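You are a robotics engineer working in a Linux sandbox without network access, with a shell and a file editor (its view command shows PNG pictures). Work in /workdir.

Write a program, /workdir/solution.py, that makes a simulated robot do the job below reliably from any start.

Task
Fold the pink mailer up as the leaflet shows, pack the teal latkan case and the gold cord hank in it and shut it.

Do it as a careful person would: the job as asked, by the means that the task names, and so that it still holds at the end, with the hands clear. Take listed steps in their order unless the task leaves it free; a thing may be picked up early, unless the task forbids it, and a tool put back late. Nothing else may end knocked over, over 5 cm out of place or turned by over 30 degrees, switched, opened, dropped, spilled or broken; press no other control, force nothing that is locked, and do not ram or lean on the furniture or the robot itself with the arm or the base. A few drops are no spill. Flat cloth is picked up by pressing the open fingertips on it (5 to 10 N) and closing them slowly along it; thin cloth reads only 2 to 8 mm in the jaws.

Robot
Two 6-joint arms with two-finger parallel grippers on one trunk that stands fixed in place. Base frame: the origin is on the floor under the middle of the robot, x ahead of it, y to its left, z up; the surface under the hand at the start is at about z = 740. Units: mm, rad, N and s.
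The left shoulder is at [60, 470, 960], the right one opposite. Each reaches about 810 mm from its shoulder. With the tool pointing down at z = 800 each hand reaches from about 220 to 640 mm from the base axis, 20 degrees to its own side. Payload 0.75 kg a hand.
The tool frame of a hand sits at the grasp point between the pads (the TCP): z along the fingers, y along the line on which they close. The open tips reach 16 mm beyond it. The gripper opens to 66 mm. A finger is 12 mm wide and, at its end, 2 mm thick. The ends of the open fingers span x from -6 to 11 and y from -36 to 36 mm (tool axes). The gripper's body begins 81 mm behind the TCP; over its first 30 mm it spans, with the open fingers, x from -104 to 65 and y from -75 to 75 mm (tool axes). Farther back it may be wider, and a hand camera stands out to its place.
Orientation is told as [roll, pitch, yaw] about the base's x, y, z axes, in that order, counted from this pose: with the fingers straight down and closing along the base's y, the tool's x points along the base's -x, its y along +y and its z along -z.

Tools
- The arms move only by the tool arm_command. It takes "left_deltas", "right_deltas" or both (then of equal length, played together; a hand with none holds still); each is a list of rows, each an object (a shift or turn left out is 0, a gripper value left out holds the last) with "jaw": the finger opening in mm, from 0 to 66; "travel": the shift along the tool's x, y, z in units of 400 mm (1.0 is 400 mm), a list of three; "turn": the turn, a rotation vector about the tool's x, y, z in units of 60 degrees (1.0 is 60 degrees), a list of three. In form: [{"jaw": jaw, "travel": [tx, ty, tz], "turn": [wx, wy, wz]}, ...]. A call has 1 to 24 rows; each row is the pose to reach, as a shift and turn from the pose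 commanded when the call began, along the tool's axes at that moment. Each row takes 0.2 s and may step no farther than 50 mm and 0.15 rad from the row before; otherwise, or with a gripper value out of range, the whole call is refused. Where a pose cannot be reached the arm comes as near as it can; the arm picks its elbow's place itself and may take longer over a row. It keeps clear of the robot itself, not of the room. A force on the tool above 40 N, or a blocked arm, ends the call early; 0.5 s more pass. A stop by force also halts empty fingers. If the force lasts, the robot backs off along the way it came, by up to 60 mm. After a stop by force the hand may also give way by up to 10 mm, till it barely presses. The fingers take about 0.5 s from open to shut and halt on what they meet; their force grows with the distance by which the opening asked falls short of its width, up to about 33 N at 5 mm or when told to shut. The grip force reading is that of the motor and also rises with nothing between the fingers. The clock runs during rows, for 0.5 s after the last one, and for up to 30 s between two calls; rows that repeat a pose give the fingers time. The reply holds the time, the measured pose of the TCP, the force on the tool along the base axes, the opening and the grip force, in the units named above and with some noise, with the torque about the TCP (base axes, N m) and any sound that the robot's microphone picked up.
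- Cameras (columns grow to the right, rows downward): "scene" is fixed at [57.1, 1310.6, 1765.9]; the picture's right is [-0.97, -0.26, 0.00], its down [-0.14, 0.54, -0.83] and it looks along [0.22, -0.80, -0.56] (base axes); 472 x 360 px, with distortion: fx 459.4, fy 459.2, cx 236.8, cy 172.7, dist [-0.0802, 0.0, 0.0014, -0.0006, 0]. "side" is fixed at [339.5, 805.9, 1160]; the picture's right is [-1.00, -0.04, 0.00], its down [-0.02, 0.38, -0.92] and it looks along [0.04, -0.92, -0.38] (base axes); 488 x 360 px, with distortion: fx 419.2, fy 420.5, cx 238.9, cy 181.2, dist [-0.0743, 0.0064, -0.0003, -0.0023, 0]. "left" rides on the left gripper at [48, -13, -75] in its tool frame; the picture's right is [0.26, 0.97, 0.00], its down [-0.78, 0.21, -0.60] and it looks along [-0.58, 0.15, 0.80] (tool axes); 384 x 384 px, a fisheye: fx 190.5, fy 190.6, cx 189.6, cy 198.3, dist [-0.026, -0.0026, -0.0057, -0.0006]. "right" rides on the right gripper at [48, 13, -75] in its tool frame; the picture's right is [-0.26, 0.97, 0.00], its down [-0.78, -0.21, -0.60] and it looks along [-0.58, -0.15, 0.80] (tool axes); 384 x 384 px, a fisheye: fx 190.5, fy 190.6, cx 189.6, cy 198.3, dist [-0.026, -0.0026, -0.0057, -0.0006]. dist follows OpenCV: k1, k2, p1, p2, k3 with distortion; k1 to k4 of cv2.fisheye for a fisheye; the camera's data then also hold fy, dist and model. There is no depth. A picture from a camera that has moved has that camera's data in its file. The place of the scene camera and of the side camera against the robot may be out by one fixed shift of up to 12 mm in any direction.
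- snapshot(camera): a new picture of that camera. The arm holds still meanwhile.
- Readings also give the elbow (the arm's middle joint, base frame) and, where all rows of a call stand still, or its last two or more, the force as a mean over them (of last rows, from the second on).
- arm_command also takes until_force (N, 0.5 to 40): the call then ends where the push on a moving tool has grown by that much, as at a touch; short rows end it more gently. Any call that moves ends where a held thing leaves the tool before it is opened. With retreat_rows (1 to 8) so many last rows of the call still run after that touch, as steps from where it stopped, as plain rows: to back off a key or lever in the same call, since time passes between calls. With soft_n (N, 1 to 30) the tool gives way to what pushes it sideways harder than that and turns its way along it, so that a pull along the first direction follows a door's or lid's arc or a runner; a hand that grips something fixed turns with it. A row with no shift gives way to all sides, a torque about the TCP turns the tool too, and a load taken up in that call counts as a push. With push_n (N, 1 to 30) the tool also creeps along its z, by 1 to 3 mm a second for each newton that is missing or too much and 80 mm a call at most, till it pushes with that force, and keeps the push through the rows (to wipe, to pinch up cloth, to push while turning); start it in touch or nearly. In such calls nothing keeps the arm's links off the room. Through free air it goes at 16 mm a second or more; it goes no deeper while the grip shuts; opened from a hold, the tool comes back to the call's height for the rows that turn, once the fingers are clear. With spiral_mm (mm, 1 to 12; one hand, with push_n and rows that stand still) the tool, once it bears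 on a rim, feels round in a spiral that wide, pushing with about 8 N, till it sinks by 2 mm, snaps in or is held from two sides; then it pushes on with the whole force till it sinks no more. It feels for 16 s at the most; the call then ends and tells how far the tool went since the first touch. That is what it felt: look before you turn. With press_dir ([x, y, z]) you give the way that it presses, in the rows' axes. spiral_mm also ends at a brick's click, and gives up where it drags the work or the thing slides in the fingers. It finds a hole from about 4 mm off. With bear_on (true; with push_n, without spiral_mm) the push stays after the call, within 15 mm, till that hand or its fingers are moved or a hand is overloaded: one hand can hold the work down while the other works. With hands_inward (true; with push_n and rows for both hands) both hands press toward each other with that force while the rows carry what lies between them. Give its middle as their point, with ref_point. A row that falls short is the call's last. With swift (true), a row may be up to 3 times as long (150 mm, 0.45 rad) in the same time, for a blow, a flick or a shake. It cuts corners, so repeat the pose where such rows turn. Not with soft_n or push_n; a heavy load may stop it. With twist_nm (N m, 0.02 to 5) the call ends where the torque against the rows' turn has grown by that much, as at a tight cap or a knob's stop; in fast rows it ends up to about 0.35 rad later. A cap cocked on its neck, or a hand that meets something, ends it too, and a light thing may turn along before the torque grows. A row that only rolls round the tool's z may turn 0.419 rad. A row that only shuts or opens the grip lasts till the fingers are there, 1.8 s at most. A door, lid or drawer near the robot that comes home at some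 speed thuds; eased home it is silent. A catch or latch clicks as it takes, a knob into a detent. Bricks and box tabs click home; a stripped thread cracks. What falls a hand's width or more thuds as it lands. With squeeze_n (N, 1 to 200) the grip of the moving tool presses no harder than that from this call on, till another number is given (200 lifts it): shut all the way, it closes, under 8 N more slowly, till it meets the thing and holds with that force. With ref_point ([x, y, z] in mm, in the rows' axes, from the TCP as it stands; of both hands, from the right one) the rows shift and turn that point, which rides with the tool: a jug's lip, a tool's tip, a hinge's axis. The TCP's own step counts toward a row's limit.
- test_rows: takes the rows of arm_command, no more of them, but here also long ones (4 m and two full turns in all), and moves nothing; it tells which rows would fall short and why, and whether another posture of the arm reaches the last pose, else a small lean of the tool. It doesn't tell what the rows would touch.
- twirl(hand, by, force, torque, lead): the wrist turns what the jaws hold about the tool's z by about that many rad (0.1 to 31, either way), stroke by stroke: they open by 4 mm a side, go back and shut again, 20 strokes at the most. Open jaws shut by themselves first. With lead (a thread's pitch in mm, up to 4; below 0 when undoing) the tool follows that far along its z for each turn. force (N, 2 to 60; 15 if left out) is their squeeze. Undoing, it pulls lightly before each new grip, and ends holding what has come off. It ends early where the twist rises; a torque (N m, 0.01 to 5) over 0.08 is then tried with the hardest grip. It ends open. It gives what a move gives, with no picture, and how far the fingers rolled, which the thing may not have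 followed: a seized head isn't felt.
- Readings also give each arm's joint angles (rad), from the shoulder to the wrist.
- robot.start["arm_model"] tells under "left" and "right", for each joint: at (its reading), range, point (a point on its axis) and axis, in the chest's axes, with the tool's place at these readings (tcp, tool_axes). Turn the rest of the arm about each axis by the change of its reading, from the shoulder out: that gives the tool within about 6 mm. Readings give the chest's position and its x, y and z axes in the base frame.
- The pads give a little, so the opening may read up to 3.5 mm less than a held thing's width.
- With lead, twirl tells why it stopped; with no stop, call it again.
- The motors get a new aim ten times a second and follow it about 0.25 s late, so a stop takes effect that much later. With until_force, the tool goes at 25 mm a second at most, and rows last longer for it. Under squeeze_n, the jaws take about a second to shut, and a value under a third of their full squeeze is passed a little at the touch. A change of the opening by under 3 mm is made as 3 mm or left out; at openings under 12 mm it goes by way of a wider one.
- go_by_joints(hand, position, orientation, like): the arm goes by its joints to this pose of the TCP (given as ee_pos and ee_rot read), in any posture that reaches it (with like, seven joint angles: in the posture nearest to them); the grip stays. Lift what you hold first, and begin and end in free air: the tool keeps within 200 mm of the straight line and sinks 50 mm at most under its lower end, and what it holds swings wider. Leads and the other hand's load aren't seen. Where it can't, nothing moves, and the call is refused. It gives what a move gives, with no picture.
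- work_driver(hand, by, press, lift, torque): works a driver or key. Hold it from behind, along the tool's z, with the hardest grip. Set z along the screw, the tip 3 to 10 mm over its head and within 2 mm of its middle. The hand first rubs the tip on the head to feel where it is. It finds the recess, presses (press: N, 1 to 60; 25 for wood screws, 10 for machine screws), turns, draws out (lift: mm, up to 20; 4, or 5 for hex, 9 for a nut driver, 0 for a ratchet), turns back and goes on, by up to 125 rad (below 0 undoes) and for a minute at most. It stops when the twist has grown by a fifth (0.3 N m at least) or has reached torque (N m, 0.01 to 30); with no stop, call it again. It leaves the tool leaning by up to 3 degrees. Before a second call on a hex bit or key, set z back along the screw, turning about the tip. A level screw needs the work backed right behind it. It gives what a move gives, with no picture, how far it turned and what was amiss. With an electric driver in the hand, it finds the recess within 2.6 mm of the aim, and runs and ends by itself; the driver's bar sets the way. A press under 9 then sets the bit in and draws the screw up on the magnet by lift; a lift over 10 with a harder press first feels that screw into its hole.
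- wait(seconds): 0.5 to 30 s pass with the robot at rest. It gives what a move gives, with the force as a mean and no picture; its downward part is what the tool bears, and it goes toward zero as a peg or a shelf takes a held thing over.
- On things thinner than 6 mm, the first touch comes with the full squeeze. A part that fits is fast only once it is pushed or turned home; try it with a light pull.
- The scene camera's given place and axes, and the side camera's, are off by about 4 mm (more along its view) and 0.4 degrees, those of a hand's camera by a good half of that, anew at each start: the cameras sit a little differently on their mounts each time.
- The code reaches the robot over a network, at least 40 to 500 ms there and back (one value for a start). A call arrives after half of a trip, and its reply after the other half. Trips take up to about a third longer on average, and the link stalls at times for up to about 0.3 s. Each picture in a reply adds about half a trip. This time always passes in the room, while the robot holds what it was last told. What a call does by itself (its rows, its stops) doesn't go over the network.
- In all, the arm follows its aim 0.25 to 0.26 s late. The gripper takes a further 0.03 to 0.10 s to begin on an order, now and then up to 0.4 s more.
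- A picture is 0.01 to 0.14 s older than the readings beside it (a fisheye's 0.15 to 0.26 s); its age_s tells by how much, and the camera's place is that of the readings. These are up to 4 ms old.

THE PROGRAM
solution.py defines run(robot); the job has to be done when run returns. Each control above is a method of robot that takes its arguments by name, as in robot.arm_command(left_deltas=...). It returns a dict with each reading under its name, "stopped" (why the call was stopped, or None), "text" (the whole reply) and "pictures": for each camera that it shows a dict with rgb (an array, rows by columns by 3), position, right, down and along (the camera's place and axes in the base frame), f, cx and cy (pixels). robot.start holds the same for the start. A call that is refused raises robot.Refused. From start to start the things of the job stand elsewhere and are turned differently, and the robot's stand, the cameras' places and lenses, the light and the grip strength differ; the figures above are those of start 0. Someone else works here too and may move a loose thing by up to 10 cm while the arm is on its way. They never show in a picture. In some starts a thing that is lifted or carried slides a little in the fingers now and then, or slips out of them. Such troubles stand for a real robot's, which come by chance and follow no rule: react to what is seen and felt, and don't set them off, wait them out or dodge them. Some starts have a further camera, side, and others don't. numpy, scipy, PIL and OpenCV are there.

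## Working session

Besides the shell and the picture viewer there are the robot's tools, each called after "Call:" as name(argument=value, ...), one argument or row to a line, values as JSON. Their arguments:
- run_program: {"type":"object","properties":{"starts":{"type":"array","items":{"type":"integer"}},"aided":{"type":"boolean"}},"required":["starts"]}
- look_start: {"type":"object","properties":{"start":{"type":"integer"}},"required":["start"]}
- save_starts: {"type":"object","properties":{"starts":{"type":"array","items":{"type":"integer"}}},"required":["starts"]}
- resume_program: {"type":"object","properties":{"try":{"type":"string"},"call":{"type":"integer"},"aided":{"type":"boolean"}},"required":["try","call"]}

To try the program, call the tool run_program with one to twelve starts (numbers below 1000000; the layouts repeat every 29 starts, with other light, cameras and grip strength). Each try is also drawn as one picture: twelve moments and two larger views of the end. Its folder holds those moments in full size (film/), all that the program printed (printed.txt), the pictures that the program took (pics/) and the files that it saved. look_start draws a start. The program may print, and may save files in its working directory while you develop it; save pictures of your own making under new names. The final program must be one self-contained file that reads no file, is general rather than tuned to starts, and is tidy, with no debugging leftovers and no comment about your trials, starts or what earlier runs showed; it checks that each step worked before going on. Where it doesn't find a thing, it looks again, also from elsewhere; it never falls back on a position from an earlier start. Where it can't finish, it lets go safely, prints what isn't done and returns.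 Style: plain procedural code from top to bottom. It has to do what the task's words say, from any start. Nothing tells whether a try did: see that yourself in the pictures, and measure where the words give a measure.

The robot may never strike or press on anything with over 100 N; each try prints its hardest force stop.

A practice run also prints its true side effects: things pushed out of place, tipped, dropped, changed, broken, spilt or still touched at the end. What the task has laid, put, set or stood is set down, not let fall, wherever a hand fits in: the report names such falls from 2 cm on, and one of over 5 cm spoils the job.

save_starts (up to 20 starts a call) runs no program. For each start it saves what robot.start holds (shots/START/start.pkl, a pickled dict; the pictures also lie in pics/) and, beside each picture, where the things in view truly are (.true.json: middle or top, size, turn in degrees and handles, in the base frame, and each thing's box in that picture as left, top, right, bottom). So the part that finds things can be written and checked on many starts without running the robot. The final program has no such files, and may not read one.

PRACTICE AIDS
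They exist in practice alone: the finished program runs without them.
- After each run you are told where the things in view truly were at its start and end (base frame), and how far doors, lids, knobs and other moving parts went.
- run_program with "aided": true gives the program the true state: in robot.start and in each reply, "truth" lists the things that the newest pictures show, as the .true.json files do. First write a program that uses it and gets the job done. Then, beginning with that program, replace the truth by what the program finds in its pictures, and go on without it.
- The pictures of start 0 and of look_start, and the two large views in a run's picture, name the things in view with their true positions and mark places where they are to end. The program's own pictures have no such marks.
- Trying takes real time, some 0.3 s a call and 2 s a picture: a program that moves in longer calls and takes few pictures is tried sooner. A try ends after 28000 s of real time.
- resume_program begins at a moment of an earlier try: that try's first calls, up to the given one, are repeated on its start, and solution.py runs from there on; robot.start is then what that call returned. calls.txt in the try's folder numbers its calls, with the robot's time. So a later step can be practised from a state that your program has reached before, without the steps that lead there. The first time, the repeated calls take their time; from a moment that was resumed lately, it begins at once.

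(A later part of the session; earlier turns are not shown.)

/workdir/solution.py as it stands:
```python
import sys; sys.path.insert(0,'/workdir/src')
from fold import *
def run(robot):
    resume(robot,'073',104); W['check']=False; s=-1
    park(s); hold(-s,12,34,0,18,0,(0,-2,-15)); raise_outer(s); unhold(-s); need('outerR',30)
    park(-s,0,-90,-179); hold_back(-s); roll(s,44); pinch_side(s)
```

```bash
cd /workdir && ls && wc -l src/*.py solution.py
```

```text
an1.py
an2.py
an3.py
an4.py
an5.py
an6.py
an7.py
an8.py
an9.py
cal18.pkl
dry.py
film.py
parts.py
pics
reach.py
runs
shots
show.py
solution.py
src
start0
util.py
v
   61 src/calib.py
  120 src/dev.py
  132 src/fold.py
   26 src/kin.py
   74 src/model.py
   73 src/motion.py
    6 solution.py
  492 total
```

```bash
cd /workdir && cat src/fold.py
```

```text
from dev import *
def cs(a): return np.array([np.cos(np.radians(a)),np.sin(np.radians(a))])
def drag(goal,u=0,v=110,lv=15,spin=0,lu=0):
    mv2([(u,v,100,lu,lv,spin,0),(u,v,7,lu,lv,spin,0),(u,v,-.5,lu,lv,spin,0,0,4)])
    b0=W['box'].copy(); L=[];Rr=[]
    for t in np.linspace(0,1,12)[1:]:
        W['box'][:3]=b0[:3]+t*(np.array(goal)-b0[:3]); L.append(T(1,u,v,-.5,lu,lv,spin,0,0,15)); Rr.append(T(-1,u,v,-.5,lu,lv,spin,0,0,15))
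    both(L,Rr)
    mv2([(u,v,100,lu,lv,spin,0)]); tlocate(); rep('dragged')
def hold(s,u,v,lu=0,lv=20,spin=0,push=(0,0,-16)):
    mv(s,(u,v,100,lu,lv,spin,0),(u,v,9,lu,lv,spin,0),(u,v,2.8,lu,lv,spin,0,0,4),(u,v,2.8,lu,lv,spin,0,0,4,push)); W['held']=(u,v,100,lu,lv,spin,0)
    rep('hold',(s,0))
def unhold(s): mv(s,W['held'][:2]+(5,)+W['held'][3:],W['held'],(0,150,110,0,15,W['held'][5],0))
def park(s,*spins): mv(s,*[(15,150,125,0,15,sp,0) for sp in spins or (0,)])
def flap_pose(u,v,out,side=0,lu=0):
    c,n=cs(out)
    return lambda xz,lv=12,st=6,j=30,F=(0,0): (u-n*xz[0],v+c*xz[0],xz[1]+1.4,-n*(lv-4)+lu,c*lv+side,out,j,1,st,(-n*F[0],c*F[0],F[1]))
def lift_edge(s,name,P,L,first,N=7,jaw=30):
    for k in (1,1.25,1.5):
        n=N*k
        mv(s,P((L+10,100),12,25,jaw),P((L+10,6),12,25,jaw),P((L+6,-1.4),12,4,jaw,(0,-4)),P((L-1,-1.4),12,3,jaw,(-.4*n,-4)),P((L-1,-1.4),12,3,jaw,(-1.2*n,-4)),P((L-1,-1.4),12,3,jaw,(-n,0)),
           *[P((L-1)*cs(a)-[0,1.4],12,8,jaw,-n*np.interp(a,[20,45],[1,.5])*cs(a)+n/5*cs(a+90)) for a in (1.5,3,4.5,6,7.5,9,11,13,15.5,18,21,24,*range(27,first+1,4))]); rep('lifted',(s or 1,1),(-s or -1,0))
        mv(s,*[P((L+14)*cs(a),12,12,jaw) for a in np.linspace(first-10,8,5)]); tlocate(); rep('free')
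        if isinstance(W['robot'].r,Fake) or tang()[name]>10: break
def sweep(P,L,last,d,jaw=30,lean=28,force=2):
    path=[]
    for a in range(8,last+1,4):
        xz=L*cs(a)-d*cs(max(a,72)); path.append(P((xz[0],max(xz[1],1) if a<90 else xz[1]),np.interp(a,[72,150],[12,lean]),8,np.interp(a,[60,110],[jaw,30]),force*np.interp(a,[15,40,90,180],[0,.6,1,1.6])*cs(a+90)))
    return path
def overfold(s,P,L,last,dwell=0,jaw=30,lean=28):
    path=sweep(P,L,last,.28*L,jaw,lean)
    mv(s,*path[::2],path[-1]); rep('over',(s,1),(-s,0))
    if dwell: W['robot'].wait(seconds=dwell)
    mv(s,*[p[:8]+(14,) for p in path[:16:-4]],P((L+4)*cs(65),12,14),P((L*.6,100),12,25)); tlocate(); rep('free')
def crease(s,name,u,v,out,L,first,last,dwell=0):
    P=flap_pose(u,v,out); lift_edge(s,name,P,L,first); overfold(s,P,L,last,dwell)
def ear_grip(s,a,jaw,back=0,step=8,push=(0,0,0),tilt=12):
    """pose that grips the back ear while the back wall stands at a degrees"""
    RB=boxframe(W['box'])[1]; Q=rv([0,-np.radians(a),0])@rv([-s*np.radians(tilt),0,0])
    R=RB@Q@rv([0,np.radians(W['grip'][0]),0])@rv([0,0,W['grip'][1]*s])@R0
    return (B(56.5,s*90,1.4)+RB@Q@[38,0,32]+RB@[-.35*back,0,back],R,jaw,step,RB@np.array(push))
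def raise_back(s,a0,a1,rel=38,spin=0,push=0):
    h=HAND[s]; W['grip']=(rel,np.radians(spin))
    go(h,ear_grip(s,a0,56,60,25),ear_grip(s,a0,56,0,15)); go(h,ear_grip(s,a0,0)); rep('gripped',(s,0))
    go(h,ear_grip(s,a0,0,0,8,(0,0,-push)),*[ear_grip(s,a,0,0,8,(0,0,-push)) for a in np.linspace(a0,a1,12)]); rep('raised',(s,0),(-s,0))
def leave_back(s,a1,a0):
    h=HAND[s]
    if a0!=a1: go(h,*[ear_grip(s,a,0) for a in np.linspace(a1,a0,6)])
    go(h,ear_grip(s,a0,56)); go(h,ear_grip(s,a0,56,70,25)); tlocate(); rep('left')
def front_ear(s,dwell=14):
    def P(a,r=33,z=44,j=56,st=9): return (-62+r*cs(a)[1],90+r*cs(a)[0],z,-8,10,90,j,-1,st)
    H=lambda lu:(-20,30,2.8,lu,20,0,0,0,4,(-2,0,-16))
    park(s,90); hold(-s,-20,30,0,20,0,(0,0,-16)); mv(-s,H(-15)); assume(front=78)
    mv(s,P(-32,38,110,56,25),P(-32,38,44,56,20),*[P(a) for a in range(-15,91,15)]); mv(-s,H(0)); rep('half',(s,-1))
    mv(s,P(105),P(120),*[(-35.5,62,44,-8,10,90,j,-1,6) for j in (44,32,25,25)]); rep('pushed',(s,-1),(-s,0))
    W['robot'].wait(seconds=dwell); rep('held')
    mv(s,*[(u,62,44,-8,10,90,j,1,6) for u,j in ((-60,34),(-59,44),(-58,54),(-57,62),(-57,62),(-63,62))],(-66,62,110,-8,10,90,62,1,25)); assume(**{'fear'+'RL'[s>0]:88})
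    unhold(-s); park(s,0); assume(front=87); tlocate(); rep('free')
def front_lift(N=9,first=45):
    L=62
    def P(xz,st=8,F=(0,0),side=0,turn=8):
        return (-56.5-xz[0]-5*cs(max(turn,0))[1],18+5*cs(side)[0],xz[1]+1.4-5*cs(side)[1],-8,side,90+turn,66,1,st,(-F[0],.25*F[0],F[1]))
    H=lambda n,z=2.8,F=20:(17,19,z,0,28,0,0,0,4,(-.6*n,-.2*n,-F))
    def up(a,n=N,side=0,turn=8): return P((L-1)*cs(a)-[0,1.4],8,-n*cs(a)+2*cs(a+90),side,turn)
    mv2([P((L+10,100),25),P((L+10,6),25)],[H(0,60,0)[:8]+(25,),H(0,9,0)[:8]+(15,)])
    for l,r in [(P((L+6,-1.4),4,(0,-4)),H(0,2.8,0)),(P((L+3,-1.4),4,(0,-4)),H(0))]: mv2([l],[r])
    K=((.4,4),(.8,4),(1.1,4),(1.1,2),(1,0)); mv2([P((L-1,-1.4),3,(-k*N,-z)) for k,z in K],[H(k*N) for k,z in K]); rep('pushed',(1,1),(-1,0))
    mv(1,*[up(a) for a in (1.5,3,4.5,6,7.5,9)]); rep('lifted',(1,1))
    mv(1,*[up(9,N,sd) for sd in range(2,21,2)]); rep('rolled',(1,1))
    mv(1,*[up(9,N,20,t) for t in range(6,-7,-2)]); rep('turned',(1,1))
    for A in ((11,13,15.5,18,21,24),range(27,first+1,3)):
        n=[N*np.interp(a,[20,45],[1,.5]) for a in A]
        mv2([up(a,k,20,-6) for a,k in zip(A,n)],[H(k) for k in n]); rep('lifted',(1,1),(-1,0))
    mv2([P((L+14)*cs(a),12,(0,0),20,0) for a in np.linspace(first-10,10,5)],[H(0)]); tlocate(); rep('free')
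def front_wall(last=140):
    park(1,0,90); front_lift(); front_over(last)
def front_over(last):
    assume(front=20)
    mv(-1,(17,19,3,0,28,0,0),(17,28,12,0,24,0,0),(17,37,9,0,20,0,0),(17,37,2.8,0,20,0,0,0,3),(17,37,2.8,0,20,0,0,0,4,(-4,0,-18))); W['held']=(17,37,100,0,20,0,0)
    P=flap_pose(-56.5,42,90,18); path=sweep(P,62,last,21,66,18,5.5)
    mv(1,*path[::2],path[-1]); rep('sweep',(1,1),(-1,0)); W['robot'].wait(seconds=20); rep('held',(1,1))
    front_exit(path,P)
def front_exit(path,P):
    mv(1,*[p[:8]+(14,) for p in path[:20:-4]],P((18,46),14,14,50),P((26,60),12,14,60),P((26,100),12,25,60)); assume(front=87); unhold(-1); tlocate(); rep('free')
def need(name,lo,hi=999):
    if not isinstance(W['robot'].r,Fake) and not lo<=tang()[name]<=hi: raise SystemExit(f'{name} is {tang()[name]}')
def set_tops(u=6):
    LR=((1,1),(-1,1)); P=flap_pose(u,160,0,0,0); lift_edge(0,'innerL',P,63,59,8)
    path=sweep(P,63,76,24); mv(0,*path[::2],path[-1]); assume(innerL=80,innerR=80)
    Q=lambda v,z,lv,j,F=0,H=0,st=6:(u,v,z,0,lv,0,j,-1,st,(0,-H,-F))
    mv(0,Q(143,25,8,28),Q(143,8,8,28),Q(143,4,8,28,0,0,3),Q(143,4,8,21,0,2),Q(142,4,8,21,0,4),Q(141,4,8,21,0,6),Q(141,4,8,21,0,6)); rep('centred',*LR); tlocate()
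    mv(0,Q(141.5,2.8,6,21,14,6)); assume(innerL=30,topL=80,innerR=30,topR=80)
    mv(0,*[Q(142,2.8,lv,j,15,H) for lv,j,H in ((4,20,6),(-3,19,7),(-10,18,10),(-17,15,14),(-23,12,18)) for _ in range(4)]); rep('pushed',*LR)
    W['robot'].wait(seconds=20); rep('dwell',*LR)
    mv(0,Q(142,2.8,-23,14,10,0),Q(140,2.8,-15,28,6),Q(138,3,-5,44,2),Q(136,8,2,54)); mv(0,Q(136,30,5,56,st=15),Q(136,100,5,56,st=25)); tlocate(); rep('open')
    assume(innerL=12,innerR=12,topL=70,topR=70)
def hold_back(s):
    raise_back(s,tang()['back'] if not isinstance(W['robot'].r,Fake) else 42,91,60,-179,12); assume(back=88); a=91
    for i in range(3):
        e=88.5-{**tang(),**W.get('assume',{})}['back']
        if abs(e)<1.5: break
        a+=e; go(HAND[s],ear_grip(s,a,0,0,8,(0,0,-12))); rep('trim',(s,0))
    tlocate()
def pinch_side(s,z=42):
    n=W.get('clicks',0)
    def P(lv,j,ask=None,F=0,H=0): return wall_pose(1.4+(65-z)*np.tan(np.radians(max(-lv-6,0))),z,lv,j,(H,-F))+(ask,)
    mv(s,wall_pose(1.5,38,18,27),P(14,24),P(12,22)); rep('ready',(s,1))
    for lv,j,ask in ((11,14,12),(10,12,0)):
        mv(s,*[P(lv,j,ask)]*3); rep('clamp',(s,1))
        if W.get('clicks',0)>n: return True
    for lv,F,H in ((4,6,0),(-2,10,2),(-8,14,3),(-14,16,4),(-20,18,5)):
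        mv(s,*[P(lv,10,0,F,H)]*2); rep('rock',(s,1))
        if W.get('clicks',0)>n: return True
def wall_pose(v,z,lv,jaw,F=(0,0),f=1,st=6): return (-30,93.3+v,z,np.interp(lv,[5,20],[-12,-8]),lv,0,jaw,f,st,(0,*F))
def raise_outer(s,u=0,lu=0,last=78,dwell=10):
    def P(xz,F=(0,0),st=6,lv=42): return (u,93.3+xz[0],xz[1]+1.4,lu,lv,0,0,0,st,(0,*F))
    mv(s,P((100,100),st=25),P((76,6),st=25),P((76,1),st=4),P((65,1),(-4,0),4)); rep('push',(s,0),(-s,0))
    path=[P(63*cs(a)+[np.interp(a,[0,50],[2,4]),np.interp(a,[0,10,50],[1,-1,-6])],(-np.interp(a,[0,45,70],[5,3,1.5]),0),8) for a in (2,4,7,*range(last%6+6,last+1,6))]
    mv(s,*path); rep('raised',(s,0),(-s,0)); W['robot'].wait(seconds=dwell)
    mv(s,*[p[:9] for p in path[::-2][:4]],P((75,35),st=12),P((100,100),st=25)); tlocate(); rep('free')
def roll(s,a0):
    P=wall_pose
    mv(s,P(110,90,45,60,st=25),P(88,32,45,60,st=20),P(44,31,45,60,st=8)); rep('straddle',(s,1))
    mv(s,P(30,40,45,60),P(12,45,45,60),P(3.5,44,45,60)); rep('upright',(s,1))
    mv(s,P(3.5,38,38,62),P(3.5,33,30,62),P(3.5,32,22,62)); rep('over',(s,1))
    mv(s,*[P(np.interp(j,[20,56],[1.5,3]),32,22,j) for j in range(56,27,-4)]); rep('hooked',(s,1)); assume(**{'outer'+'RL'[s>0]:90,'top'+'RL'[s>0]:80,'inner'+'RL'[s>0]:80})
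def back_ears():
    for s in (1,-1):
        k='RL'[s>0]
        park(s); hold(-s,30,48,0,14); crease(s,'bear'+k,84,90,0,51,56,184,6); assume(**{'bear'+k:92}); unhold(-s); need('bear'+k,75)
def back_set():
    hold(1,-8,44,-15,17); raise_back(-1,0,90,38,0,4); assume(back=45); W['robot'].wait(seconds=15); rep('dwell'); leave_back(-1,90,56); park(-1); unhold(1); tlocate(); rep('set'); need('back',38)
```

```bash
cd /workdir && cat src/dev.py src/motion.py; cat solution.py
```

```text
import pickle,os
from calib import *
np.set_printoptions(precision=1,suppress=True,linewidth=200)
SHORT={'front wall':'front','back wall':'back','lid':'lid','tuck flap':'tuck'}
for s,k in (('left','L'),('right','R')):
    for a,b in (('front ear','fear'),('back ear','bear'),('outer wall','outer'),('wall top','top'),('inner wall','inner'),('lid wing','wing')): SHORT[s+' '+a]=b+k
def tru(r=None):
    t=(r or W['read']).get('truth') or []; t=t['things'] if isinstance(t,dict) else t
    return {x['name']:x for x in t}
def tbox(r=None):
    T=tru(r); m=T['pink mailer']; y=np.radians(m['yaw']+90); A=[];Bb=[]
    for n,p in (('left outer wall',(0,93.3)),('right outer wall',(0,-93.3)),('front wall',(-56.5,0)),('back wall',(56.5,0))):
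        if 'pink mailer '+n in T: A.append(p);Bb.append(T['pink mailer '+n]['pivot'][:2])
    if len(A)==4:
        A=np.array(A);Bb=np.array(Bb); c=Bb.mean(0); Bb=Bb-c; y2=np.arctan2((A[:,0]*Bb[:,1]-A[:,1]*Bb[:,0]).sum(),(A*Bb).sum()); return np.r_[c,y2]
    return np.array([m['centre'][0],m['centre'][1],y])
def tang(r=None):
    W.setdefault('tang',{}).update({SHORT[n[12:]]:t['now'] for n,t in tru(r).items() if 'now' in t and n[12:] in SHORT}); return W['tang']
def tlocate():
    if isinstance(W['robot'].r,Fake): return
    W['box'][:3]=tbox()+W['delta']
def B(u,v,z=0):
    o,R=boxframe(W['box']); return o+R@np.array([u,v,z-1.3])
def inbox(p):
    o,R=boxframe(W['box']); return R.T@(p-o)+[0,0,1.3]
def tip(f,jaw): return np.array([2.5,f*jaw/2,17.])
def T(s,u,v,z,lu=0,lv=0,spin=0,jaw=0,f=0,step=25,push=(0,0,0),ask=None):
    """tool pose of the hand on side s, given for the left side and mirrored"""
    R=boxframe(W['box'])[1]@rv(np.radians([-lv*s,lu,0]))@rv([0,0,np.radians(spin*s)])@R0
    return (B(u,v*s,z)-R@tip(f*s,jaw),R,jaw if ask is None else ask,step,boxframe(W['box'])[1]@(np.array(push)*[1,s,1]))
HAND={1:'left',-1:'right'}
def mv(s,*pts,**kw): return go(HAND[s],*[T(s,*p) for p in pts],**kw) if s else mv2(pts,**kw)
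def mv2(L,Rr=None,**kw): return both([T(1,*p) for p in L],[T(-1,*p) for p in (Rr or L)],**kw)
def rep(tag,*hs):
    if isinstance(W['robot'].r,Fake): return print('#',W['robot'].n,tag,end='; ')
    mark(); r=W['read']; s=f'#{W["robot"].n} {tag}:'
    for sd,f in hs:
        h=HAND[sd]; p,R=where(h); j=r[h+'_grip_width']; s+=f' {h[0]} tip{inbox(p+R@tip(f*sd,j))} e{p-aim(h)[0]} F{np.array(r[h+"_force"])} j{j}'
    m=tru().get('pink mailer'); A={k:round(v) for k,v in tang().items()}; a=' '.join(f'{k}={v}' for k,v in sorted(A.items()) if v!=W.get('said',{}).get(k,0))
    if m: b=tbox(); s+=f' box({b[0]:.0f},{b[1]:.0f},{np.degrees(b[2]):.1f})'+(f' z{m["centre"][2]:.0f} tilt{m.get("tilt")}' if m.get('tilt') or m['centre'][2]>742.5 else '')
    print(s,a,W.pop('heard','')); W['said']=A
class Counted:
    def __init__(s,r,n): s.r=r; s.n=n; s.start=r.start; s.Refused=r.Refused
    def __getattr__(s,k):
        def f(**kw):
            r=getattr(s.r,k)(**kw); s.n+=1
            if 'left_ee_pos' in r: W['read']=r
            for l in r['text'].split('\n'):
                if any(w in l for w in ('sound','heard','short','click','thud','reach','near')): W['heard']=W.get('heard','')+f' [{s.n}: {l[:150]}]'
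            W['clicks']=W.get('clicks',0)+sum(l.count('click') for l in r['text'].split('\n') if l.startswith('heard'))
            W['last']=r; mark()
            return r
        return f
def devbegin(robot): begin(Counted(robot,0)); W['check']=True
def resume(robot,run,n):
    import glob
    W.update(pickle.load(open(glob.glob(f'/workdir/runs/{run}*')[0]+f'/st/{n}.pkl','rb'))); W['robot']=Counted(robot,n); W['check']=True
def mark():
    os.makedirs('st',exist_ok=True); pickle.dump({k:v for k,v in W.items() if k not in('robot','last')},open(f'st/{W["robot"].n}.pkl','wb'))
def shot(*cams):
    for c in cams:
        cam=snap(c); os.makedirs('shots',exist_ok=True)
        pickle.dump(dict(cam=cam,name=c,q=joints(c) if c in HANDS else None,ang=dict(tang()),box=W['box'].copy(),tbox=tbox(),truth=tru(),W={k:W[k] for k in ('left','right','delta')},read=W['read']),open(f'shots/{W["robot"].n}.pkl','wb'))
# ---- clearance checker
def hand_boxes(jaw):
    Bx=[('rail',(-30,30),(-75,75),(-112,-81)),('d405',(-104,-30),(-24,24),(-135,-83)),('eye',(30,65),(-13-14,13+14),(-95,-68)),('motor',(-35,35),(-35,35),(-235,-112))]
    for s in (1,-1):
        for x,y,z in (((-27,32),(5,27),(-81,-45)),((-20,18),(3,23),(-45,-25))): Bx.append(('fing',x,tuple(sorted(s*(jaw/2+np.array(y)))),z))
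    return [b[0] for b in Bx],np.array([b[1:] for b in Bx],float)
def cloud(Bx):
    P=[]
    for b in Bx:
        g=np.stack(np.meshgrid(*[np.linspace(a,c,int((c-a)/18)+2) for a,c in b]),-1).reshape(-1,3); P.append(g)
    return np.vstack(P)
def bdist(P,Bx):
    d=np.abs(P[:,None]-Bx.mean(2))-(Bx[:,:,1]-Bx[:,:,0])/2
    return np.linalg.norm(np.maximum(d,0),axis=2)+np.minimum(d.max(2),0)
def panel_points():
    out={}
    for n,p in PANELS.items():
        Q=p['poly']; lo,hi=Q.min(0),Q.max(0); G=[(u,v,0) for u in np.arange(lo[0],hi[0],14) for v in np.arange(lo[1],hi[1],14) if cv2.pointPolygonTest(Q[:,:2].astype(np.float32),(u,v),False)>=0]
        out[n]=np.vstack([G]+[np.linspace(a,b,int(np.linalg.norm(b-a)/10)+2) for a,b in zip(Q,np.roll(Q,-1,0))])
    return out
PP=panel_points()
def check(paths):
    n=max(len(p) for p in paths.values()); worst={}; q={h:W[h]['q']+W[h]['off'] for h in HANDS}; jaw={h:W[h]['jaw'] for h in HANDS}
    PX=None
    if 'box' in W:
        F=frames({**tang(),**W.get('assume',{})}); o,RB=boxframe(W['box']); PX=np.vstack([o+(PP[k]@F[k][0].T+F[k][1])@RB.T for k in PP]); PN=[k for k in PP for _ in PP[k]]
    def note(k,d,i):
        if d<worst.get(k,(1e9,))[0]: worst[k]=(round(float(d),2 if 'q4' in k else None),i)
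    for i in range(n):
        S={}
        for h in HANDS:
            if h in paths:
                p,R,j=paths[h][min(i,len(paths[h])-1)][:3]; jaw[h]=jaw[h] if j is None else j; q[h],e=ik(W[h],p,R,q[h]); note(h[0]+' q4',abs(q[h][4]),i)
            else: p,R=aim(h)
            S[h]=(p,R,*hand_boxes(jaw[h]))
        if i%2 and i<n-1: continue
        for h in paths:
            p,R,N,Bx=S[h]; C=p+cloud(Bx)@R.T; note(h[0]+' table',C[:,2].min()-740,i); note(h[0]+' platform',np.maximum(C[:,0]-180,C[:,2]-833).min(),i)
            p2,R2,N2,B2=S[HANDS[1-HANDS.index(h)]]; D=bdist((C-p2)@R2,B2); note('hands '+N2[D.min(0).argmin()],D.min(),i)
            if PX is not None:
                D=bdist((PX-p)@R,Bx); a,b=np.unravel_index(D.argmin(),D.shape); note(f'{h[0]} {N[b]}-{PN[a]}',D.min(),i)
    bad={k:v for k,v in worst.items() if v[0]<(.3 if 'q4' in k else 12 if 'hands' in k else -20 if 'fing-inner' in k else 1 if 'fing' in k else 6)}
    if bad: print(f'\n   near at #{W["robot"].n+1} of {n} rows:',bad)
CHECK[0]=check
class Fake:
    """kinematic stand-in for dry runs"""
    Refused=Exception
    def __init__(s,start): s.start=start
    def arm_command(s,**kw):
        r=dict(W['read']); r['stopped']=None; r['text']=''
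        for h in HANDS:
            q=np.zeros(7); q[J6]=W[h]['q']; r[h+'_joint angles']=q; r[h+'_grip_width']=W[h]['jaw']
        return r
    def wait(s,**kw): return s.arm_command()
    def snapshot(s,camera): return dict(s.arm_command(),pictures={camera:None})
def assume(**k):
    if isinstance(W['robot'].r,Fake): W['assume']={**W.get('assume',{}),**k}
import re
import numpy as np
from kin import *
HANDS=('left','right'); SIDE={'left':1,'right':-1}
SAG=np.array([0,18,5.5,0,.5,0])/1000; DRAG=np.array([4.5,16,11.5,7,7,6])/1000
SOFT=np.array([5.9,4.9,3.0,15,6.2,40])/1e6
W={}; CHECK=[None]
class Stopped(Exception): pass
def log3(R): return Rot.from_matrix(R).as_rotvec()
def joints(h): return np.array(W['read'][h+'_joint angles'])[J6]
def begin(robot):
    W.update(robot=robot,read=robot.start)
    for h in HANDS:
        a=mkarm(robot.start,h); W[h]=a
        a.update(off=np.zeros(6),q=a['at'].copy(),way=np.zeros(6),cmd=fk(a,a['at']),jaw=66.,bias=np.zeros(6))
def where(h): return fk(W[h],joints(h)+W[h]['off'])
def aim(h): return fk(W[h],W[h]['q']+W[h]['off'])
def home(h,p,R):
    a=W[h]; q,e=ik(a,np.array(p,float),R,a['q']); 
    r=W['robot'].go_by_joints(hand=h,position=[float(x) for x in p],orientation=[float(x) for x in Rot.from_matrix(R@R0.T).as_euler('xyz')]); W['read']=r
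    a.update(q=q,cmd=(np.array(p,float),R),way=np.zeros(6))
def rows_for(h,path):
    a=W[h]; out=[]
    for p,R,jaw,F in path:
        q,e=ik(a,p,R,a['q']+a['off']); q=q-a['off']
        if e>1e-3 or (q<a['rng'][:,0]+.02).any() or (q>a['rng'][:,1]-.02).any() or q[2]<.3: raise RuntimeError(f'{h} cannot reach {p.round()} {q.round(2)} {e}')
        bend=SOFT*(F@fk(a,q,True)[2][:3]); a['way']=np.clip(a['way']+(q+bend-a['q']-a.get('bend',0))/.002,-1,1); a.update(q=q,bend=bend,push=F)
        if jaw is not None: a['jaw']=jaw
        out.append((*fk(a,q+bend-SAG-a['bias']+DRAG*a['way']),a['jaw']))
    return out
def play(paths,**kw):
    n=max(len(p) for p in paths.values())
    if W.get('check'): CHECK[0](paths)
    C={h:rows_for(h,list(paths[h])+[paths[h][-1]]*(n-len(paths[h]))) if h in paths else [(*W[h].get('goal',W[h]['cmd']),W[h]['jaw'])]*n for h in HANDS}
    for h in HANDS: W[h]['goal']=C[h][-1][:2]
    i=0
    while i<n:
        last={h:W[h]['cmd'] for h in HANDS}; D={h:[] for h in HANDS}; at=[]
        for m in range(i,n):
            k=int(max(max(np.linalg.norm(C[h][m][0]-last[h][0])/48,np.linalg.norm(log3(last[h][1].T@C[h][m][1]))/.145) for h in C))+1
            for h in C:
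                p,R,j=C[h][m]; p0,Ra=last[h]
                D[h]+=[(p0+(p-p0)*(t+1)/k,Ra@rv(log3(Ra.T@R)*(t+1)/k),j) for t in range(k)]; last[h]=(p,R)
            at+=[m]*(k-1)+[m+1]
        size=-(-len(at)//-(-len(at)//24)); arg={}
        for h in D:
            p0,Ra=W[h]['cmd']
            arg[h+'_deltas']=[dict(jaw=float(j),travel=(Ra.T@(p-p0)/400).tolist(),turn=(log3(Ra.T@R)/(np.pi/3)).tolist()) for p,R,j in D[h][:size]]
            W[h]['cmd']=D[h][size-1][:2]
        r=W['robot'].arm_command(**arg,**kw); W['read']=r
        if r['stopped']:
            print('STOPPED',r['stopped'][:70])
            for h in D: W[h]['cmd']=fk(W[h],joints(h)-SAG)
            if 'left the tool' in r['stopped']:
                row=int(re.search(r'row (\d+)',r['stopped'])[1]); i=min(at[row-3] if row>2 else i,n-1); continue
            for h in D: W[h].update(q=joints(h),push=np.zeros(3),bend=0,goal=W[h]['cmd'])
            raise Stopped(r['stopped'])
        i=at[size-1]
    return r
def route(h,pts,step=25,turn=.1):
    """pts: list of (p,R[,jaw[,step]])"""
    p0,Ra=aim(h); out=[]; F0=W[h].get('push',np.zeros(3))
    for w in pts:
        p,R=np.array(w[0],float),w[1]; jaw=w[2] if len(w)>2 else None; st=w[3] if len(w)>3 else step
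        F=w[4] if len(w)>4 else np.zeros(3)
        r=log3(Ra.T@R); k=int(max(np.linalg.norm(p-p0)/st,np.linalg.norm(r)/turn,np.linalg.norm(F-F0)/6))+1
        out+=[(p0+(p-p0)*(i+1)/k,Ra@rv(r*(i+1)/k),jaw,F0+(F-F0)*(i+1)/k) for i in range(k)]; p0,Ra,F0=p,R,F
    return out
def go(h,*pts,step=25,**kw): return play({h:route(h,pts,step)},**kw)
def both(L,Rr,step=25,**kw): return play({'left':route('left',L,step),'right':route('right',Rr,step)},**kw)
def snap(c):
    r=W['robot'].snapshot(camera=c); W['truth']=r.get('truth'); return r['pictures'][c]
def deg(*e): return eul(np.radians(e))
import sys; sys.path.insert(0,'/workdir/src')
from fold import *
def run(robot):
    resume(robot,'073',104); W['check']=False; s=-1
    park(s); hold(-s,12,34,0,18,0,(0,-2,-15)); raise_outer(s); unhold(-s); need('outerR',30)
    park(-s,0,-90,-179); hold_back(-s); roll(s,44); pinch_side(s)
```

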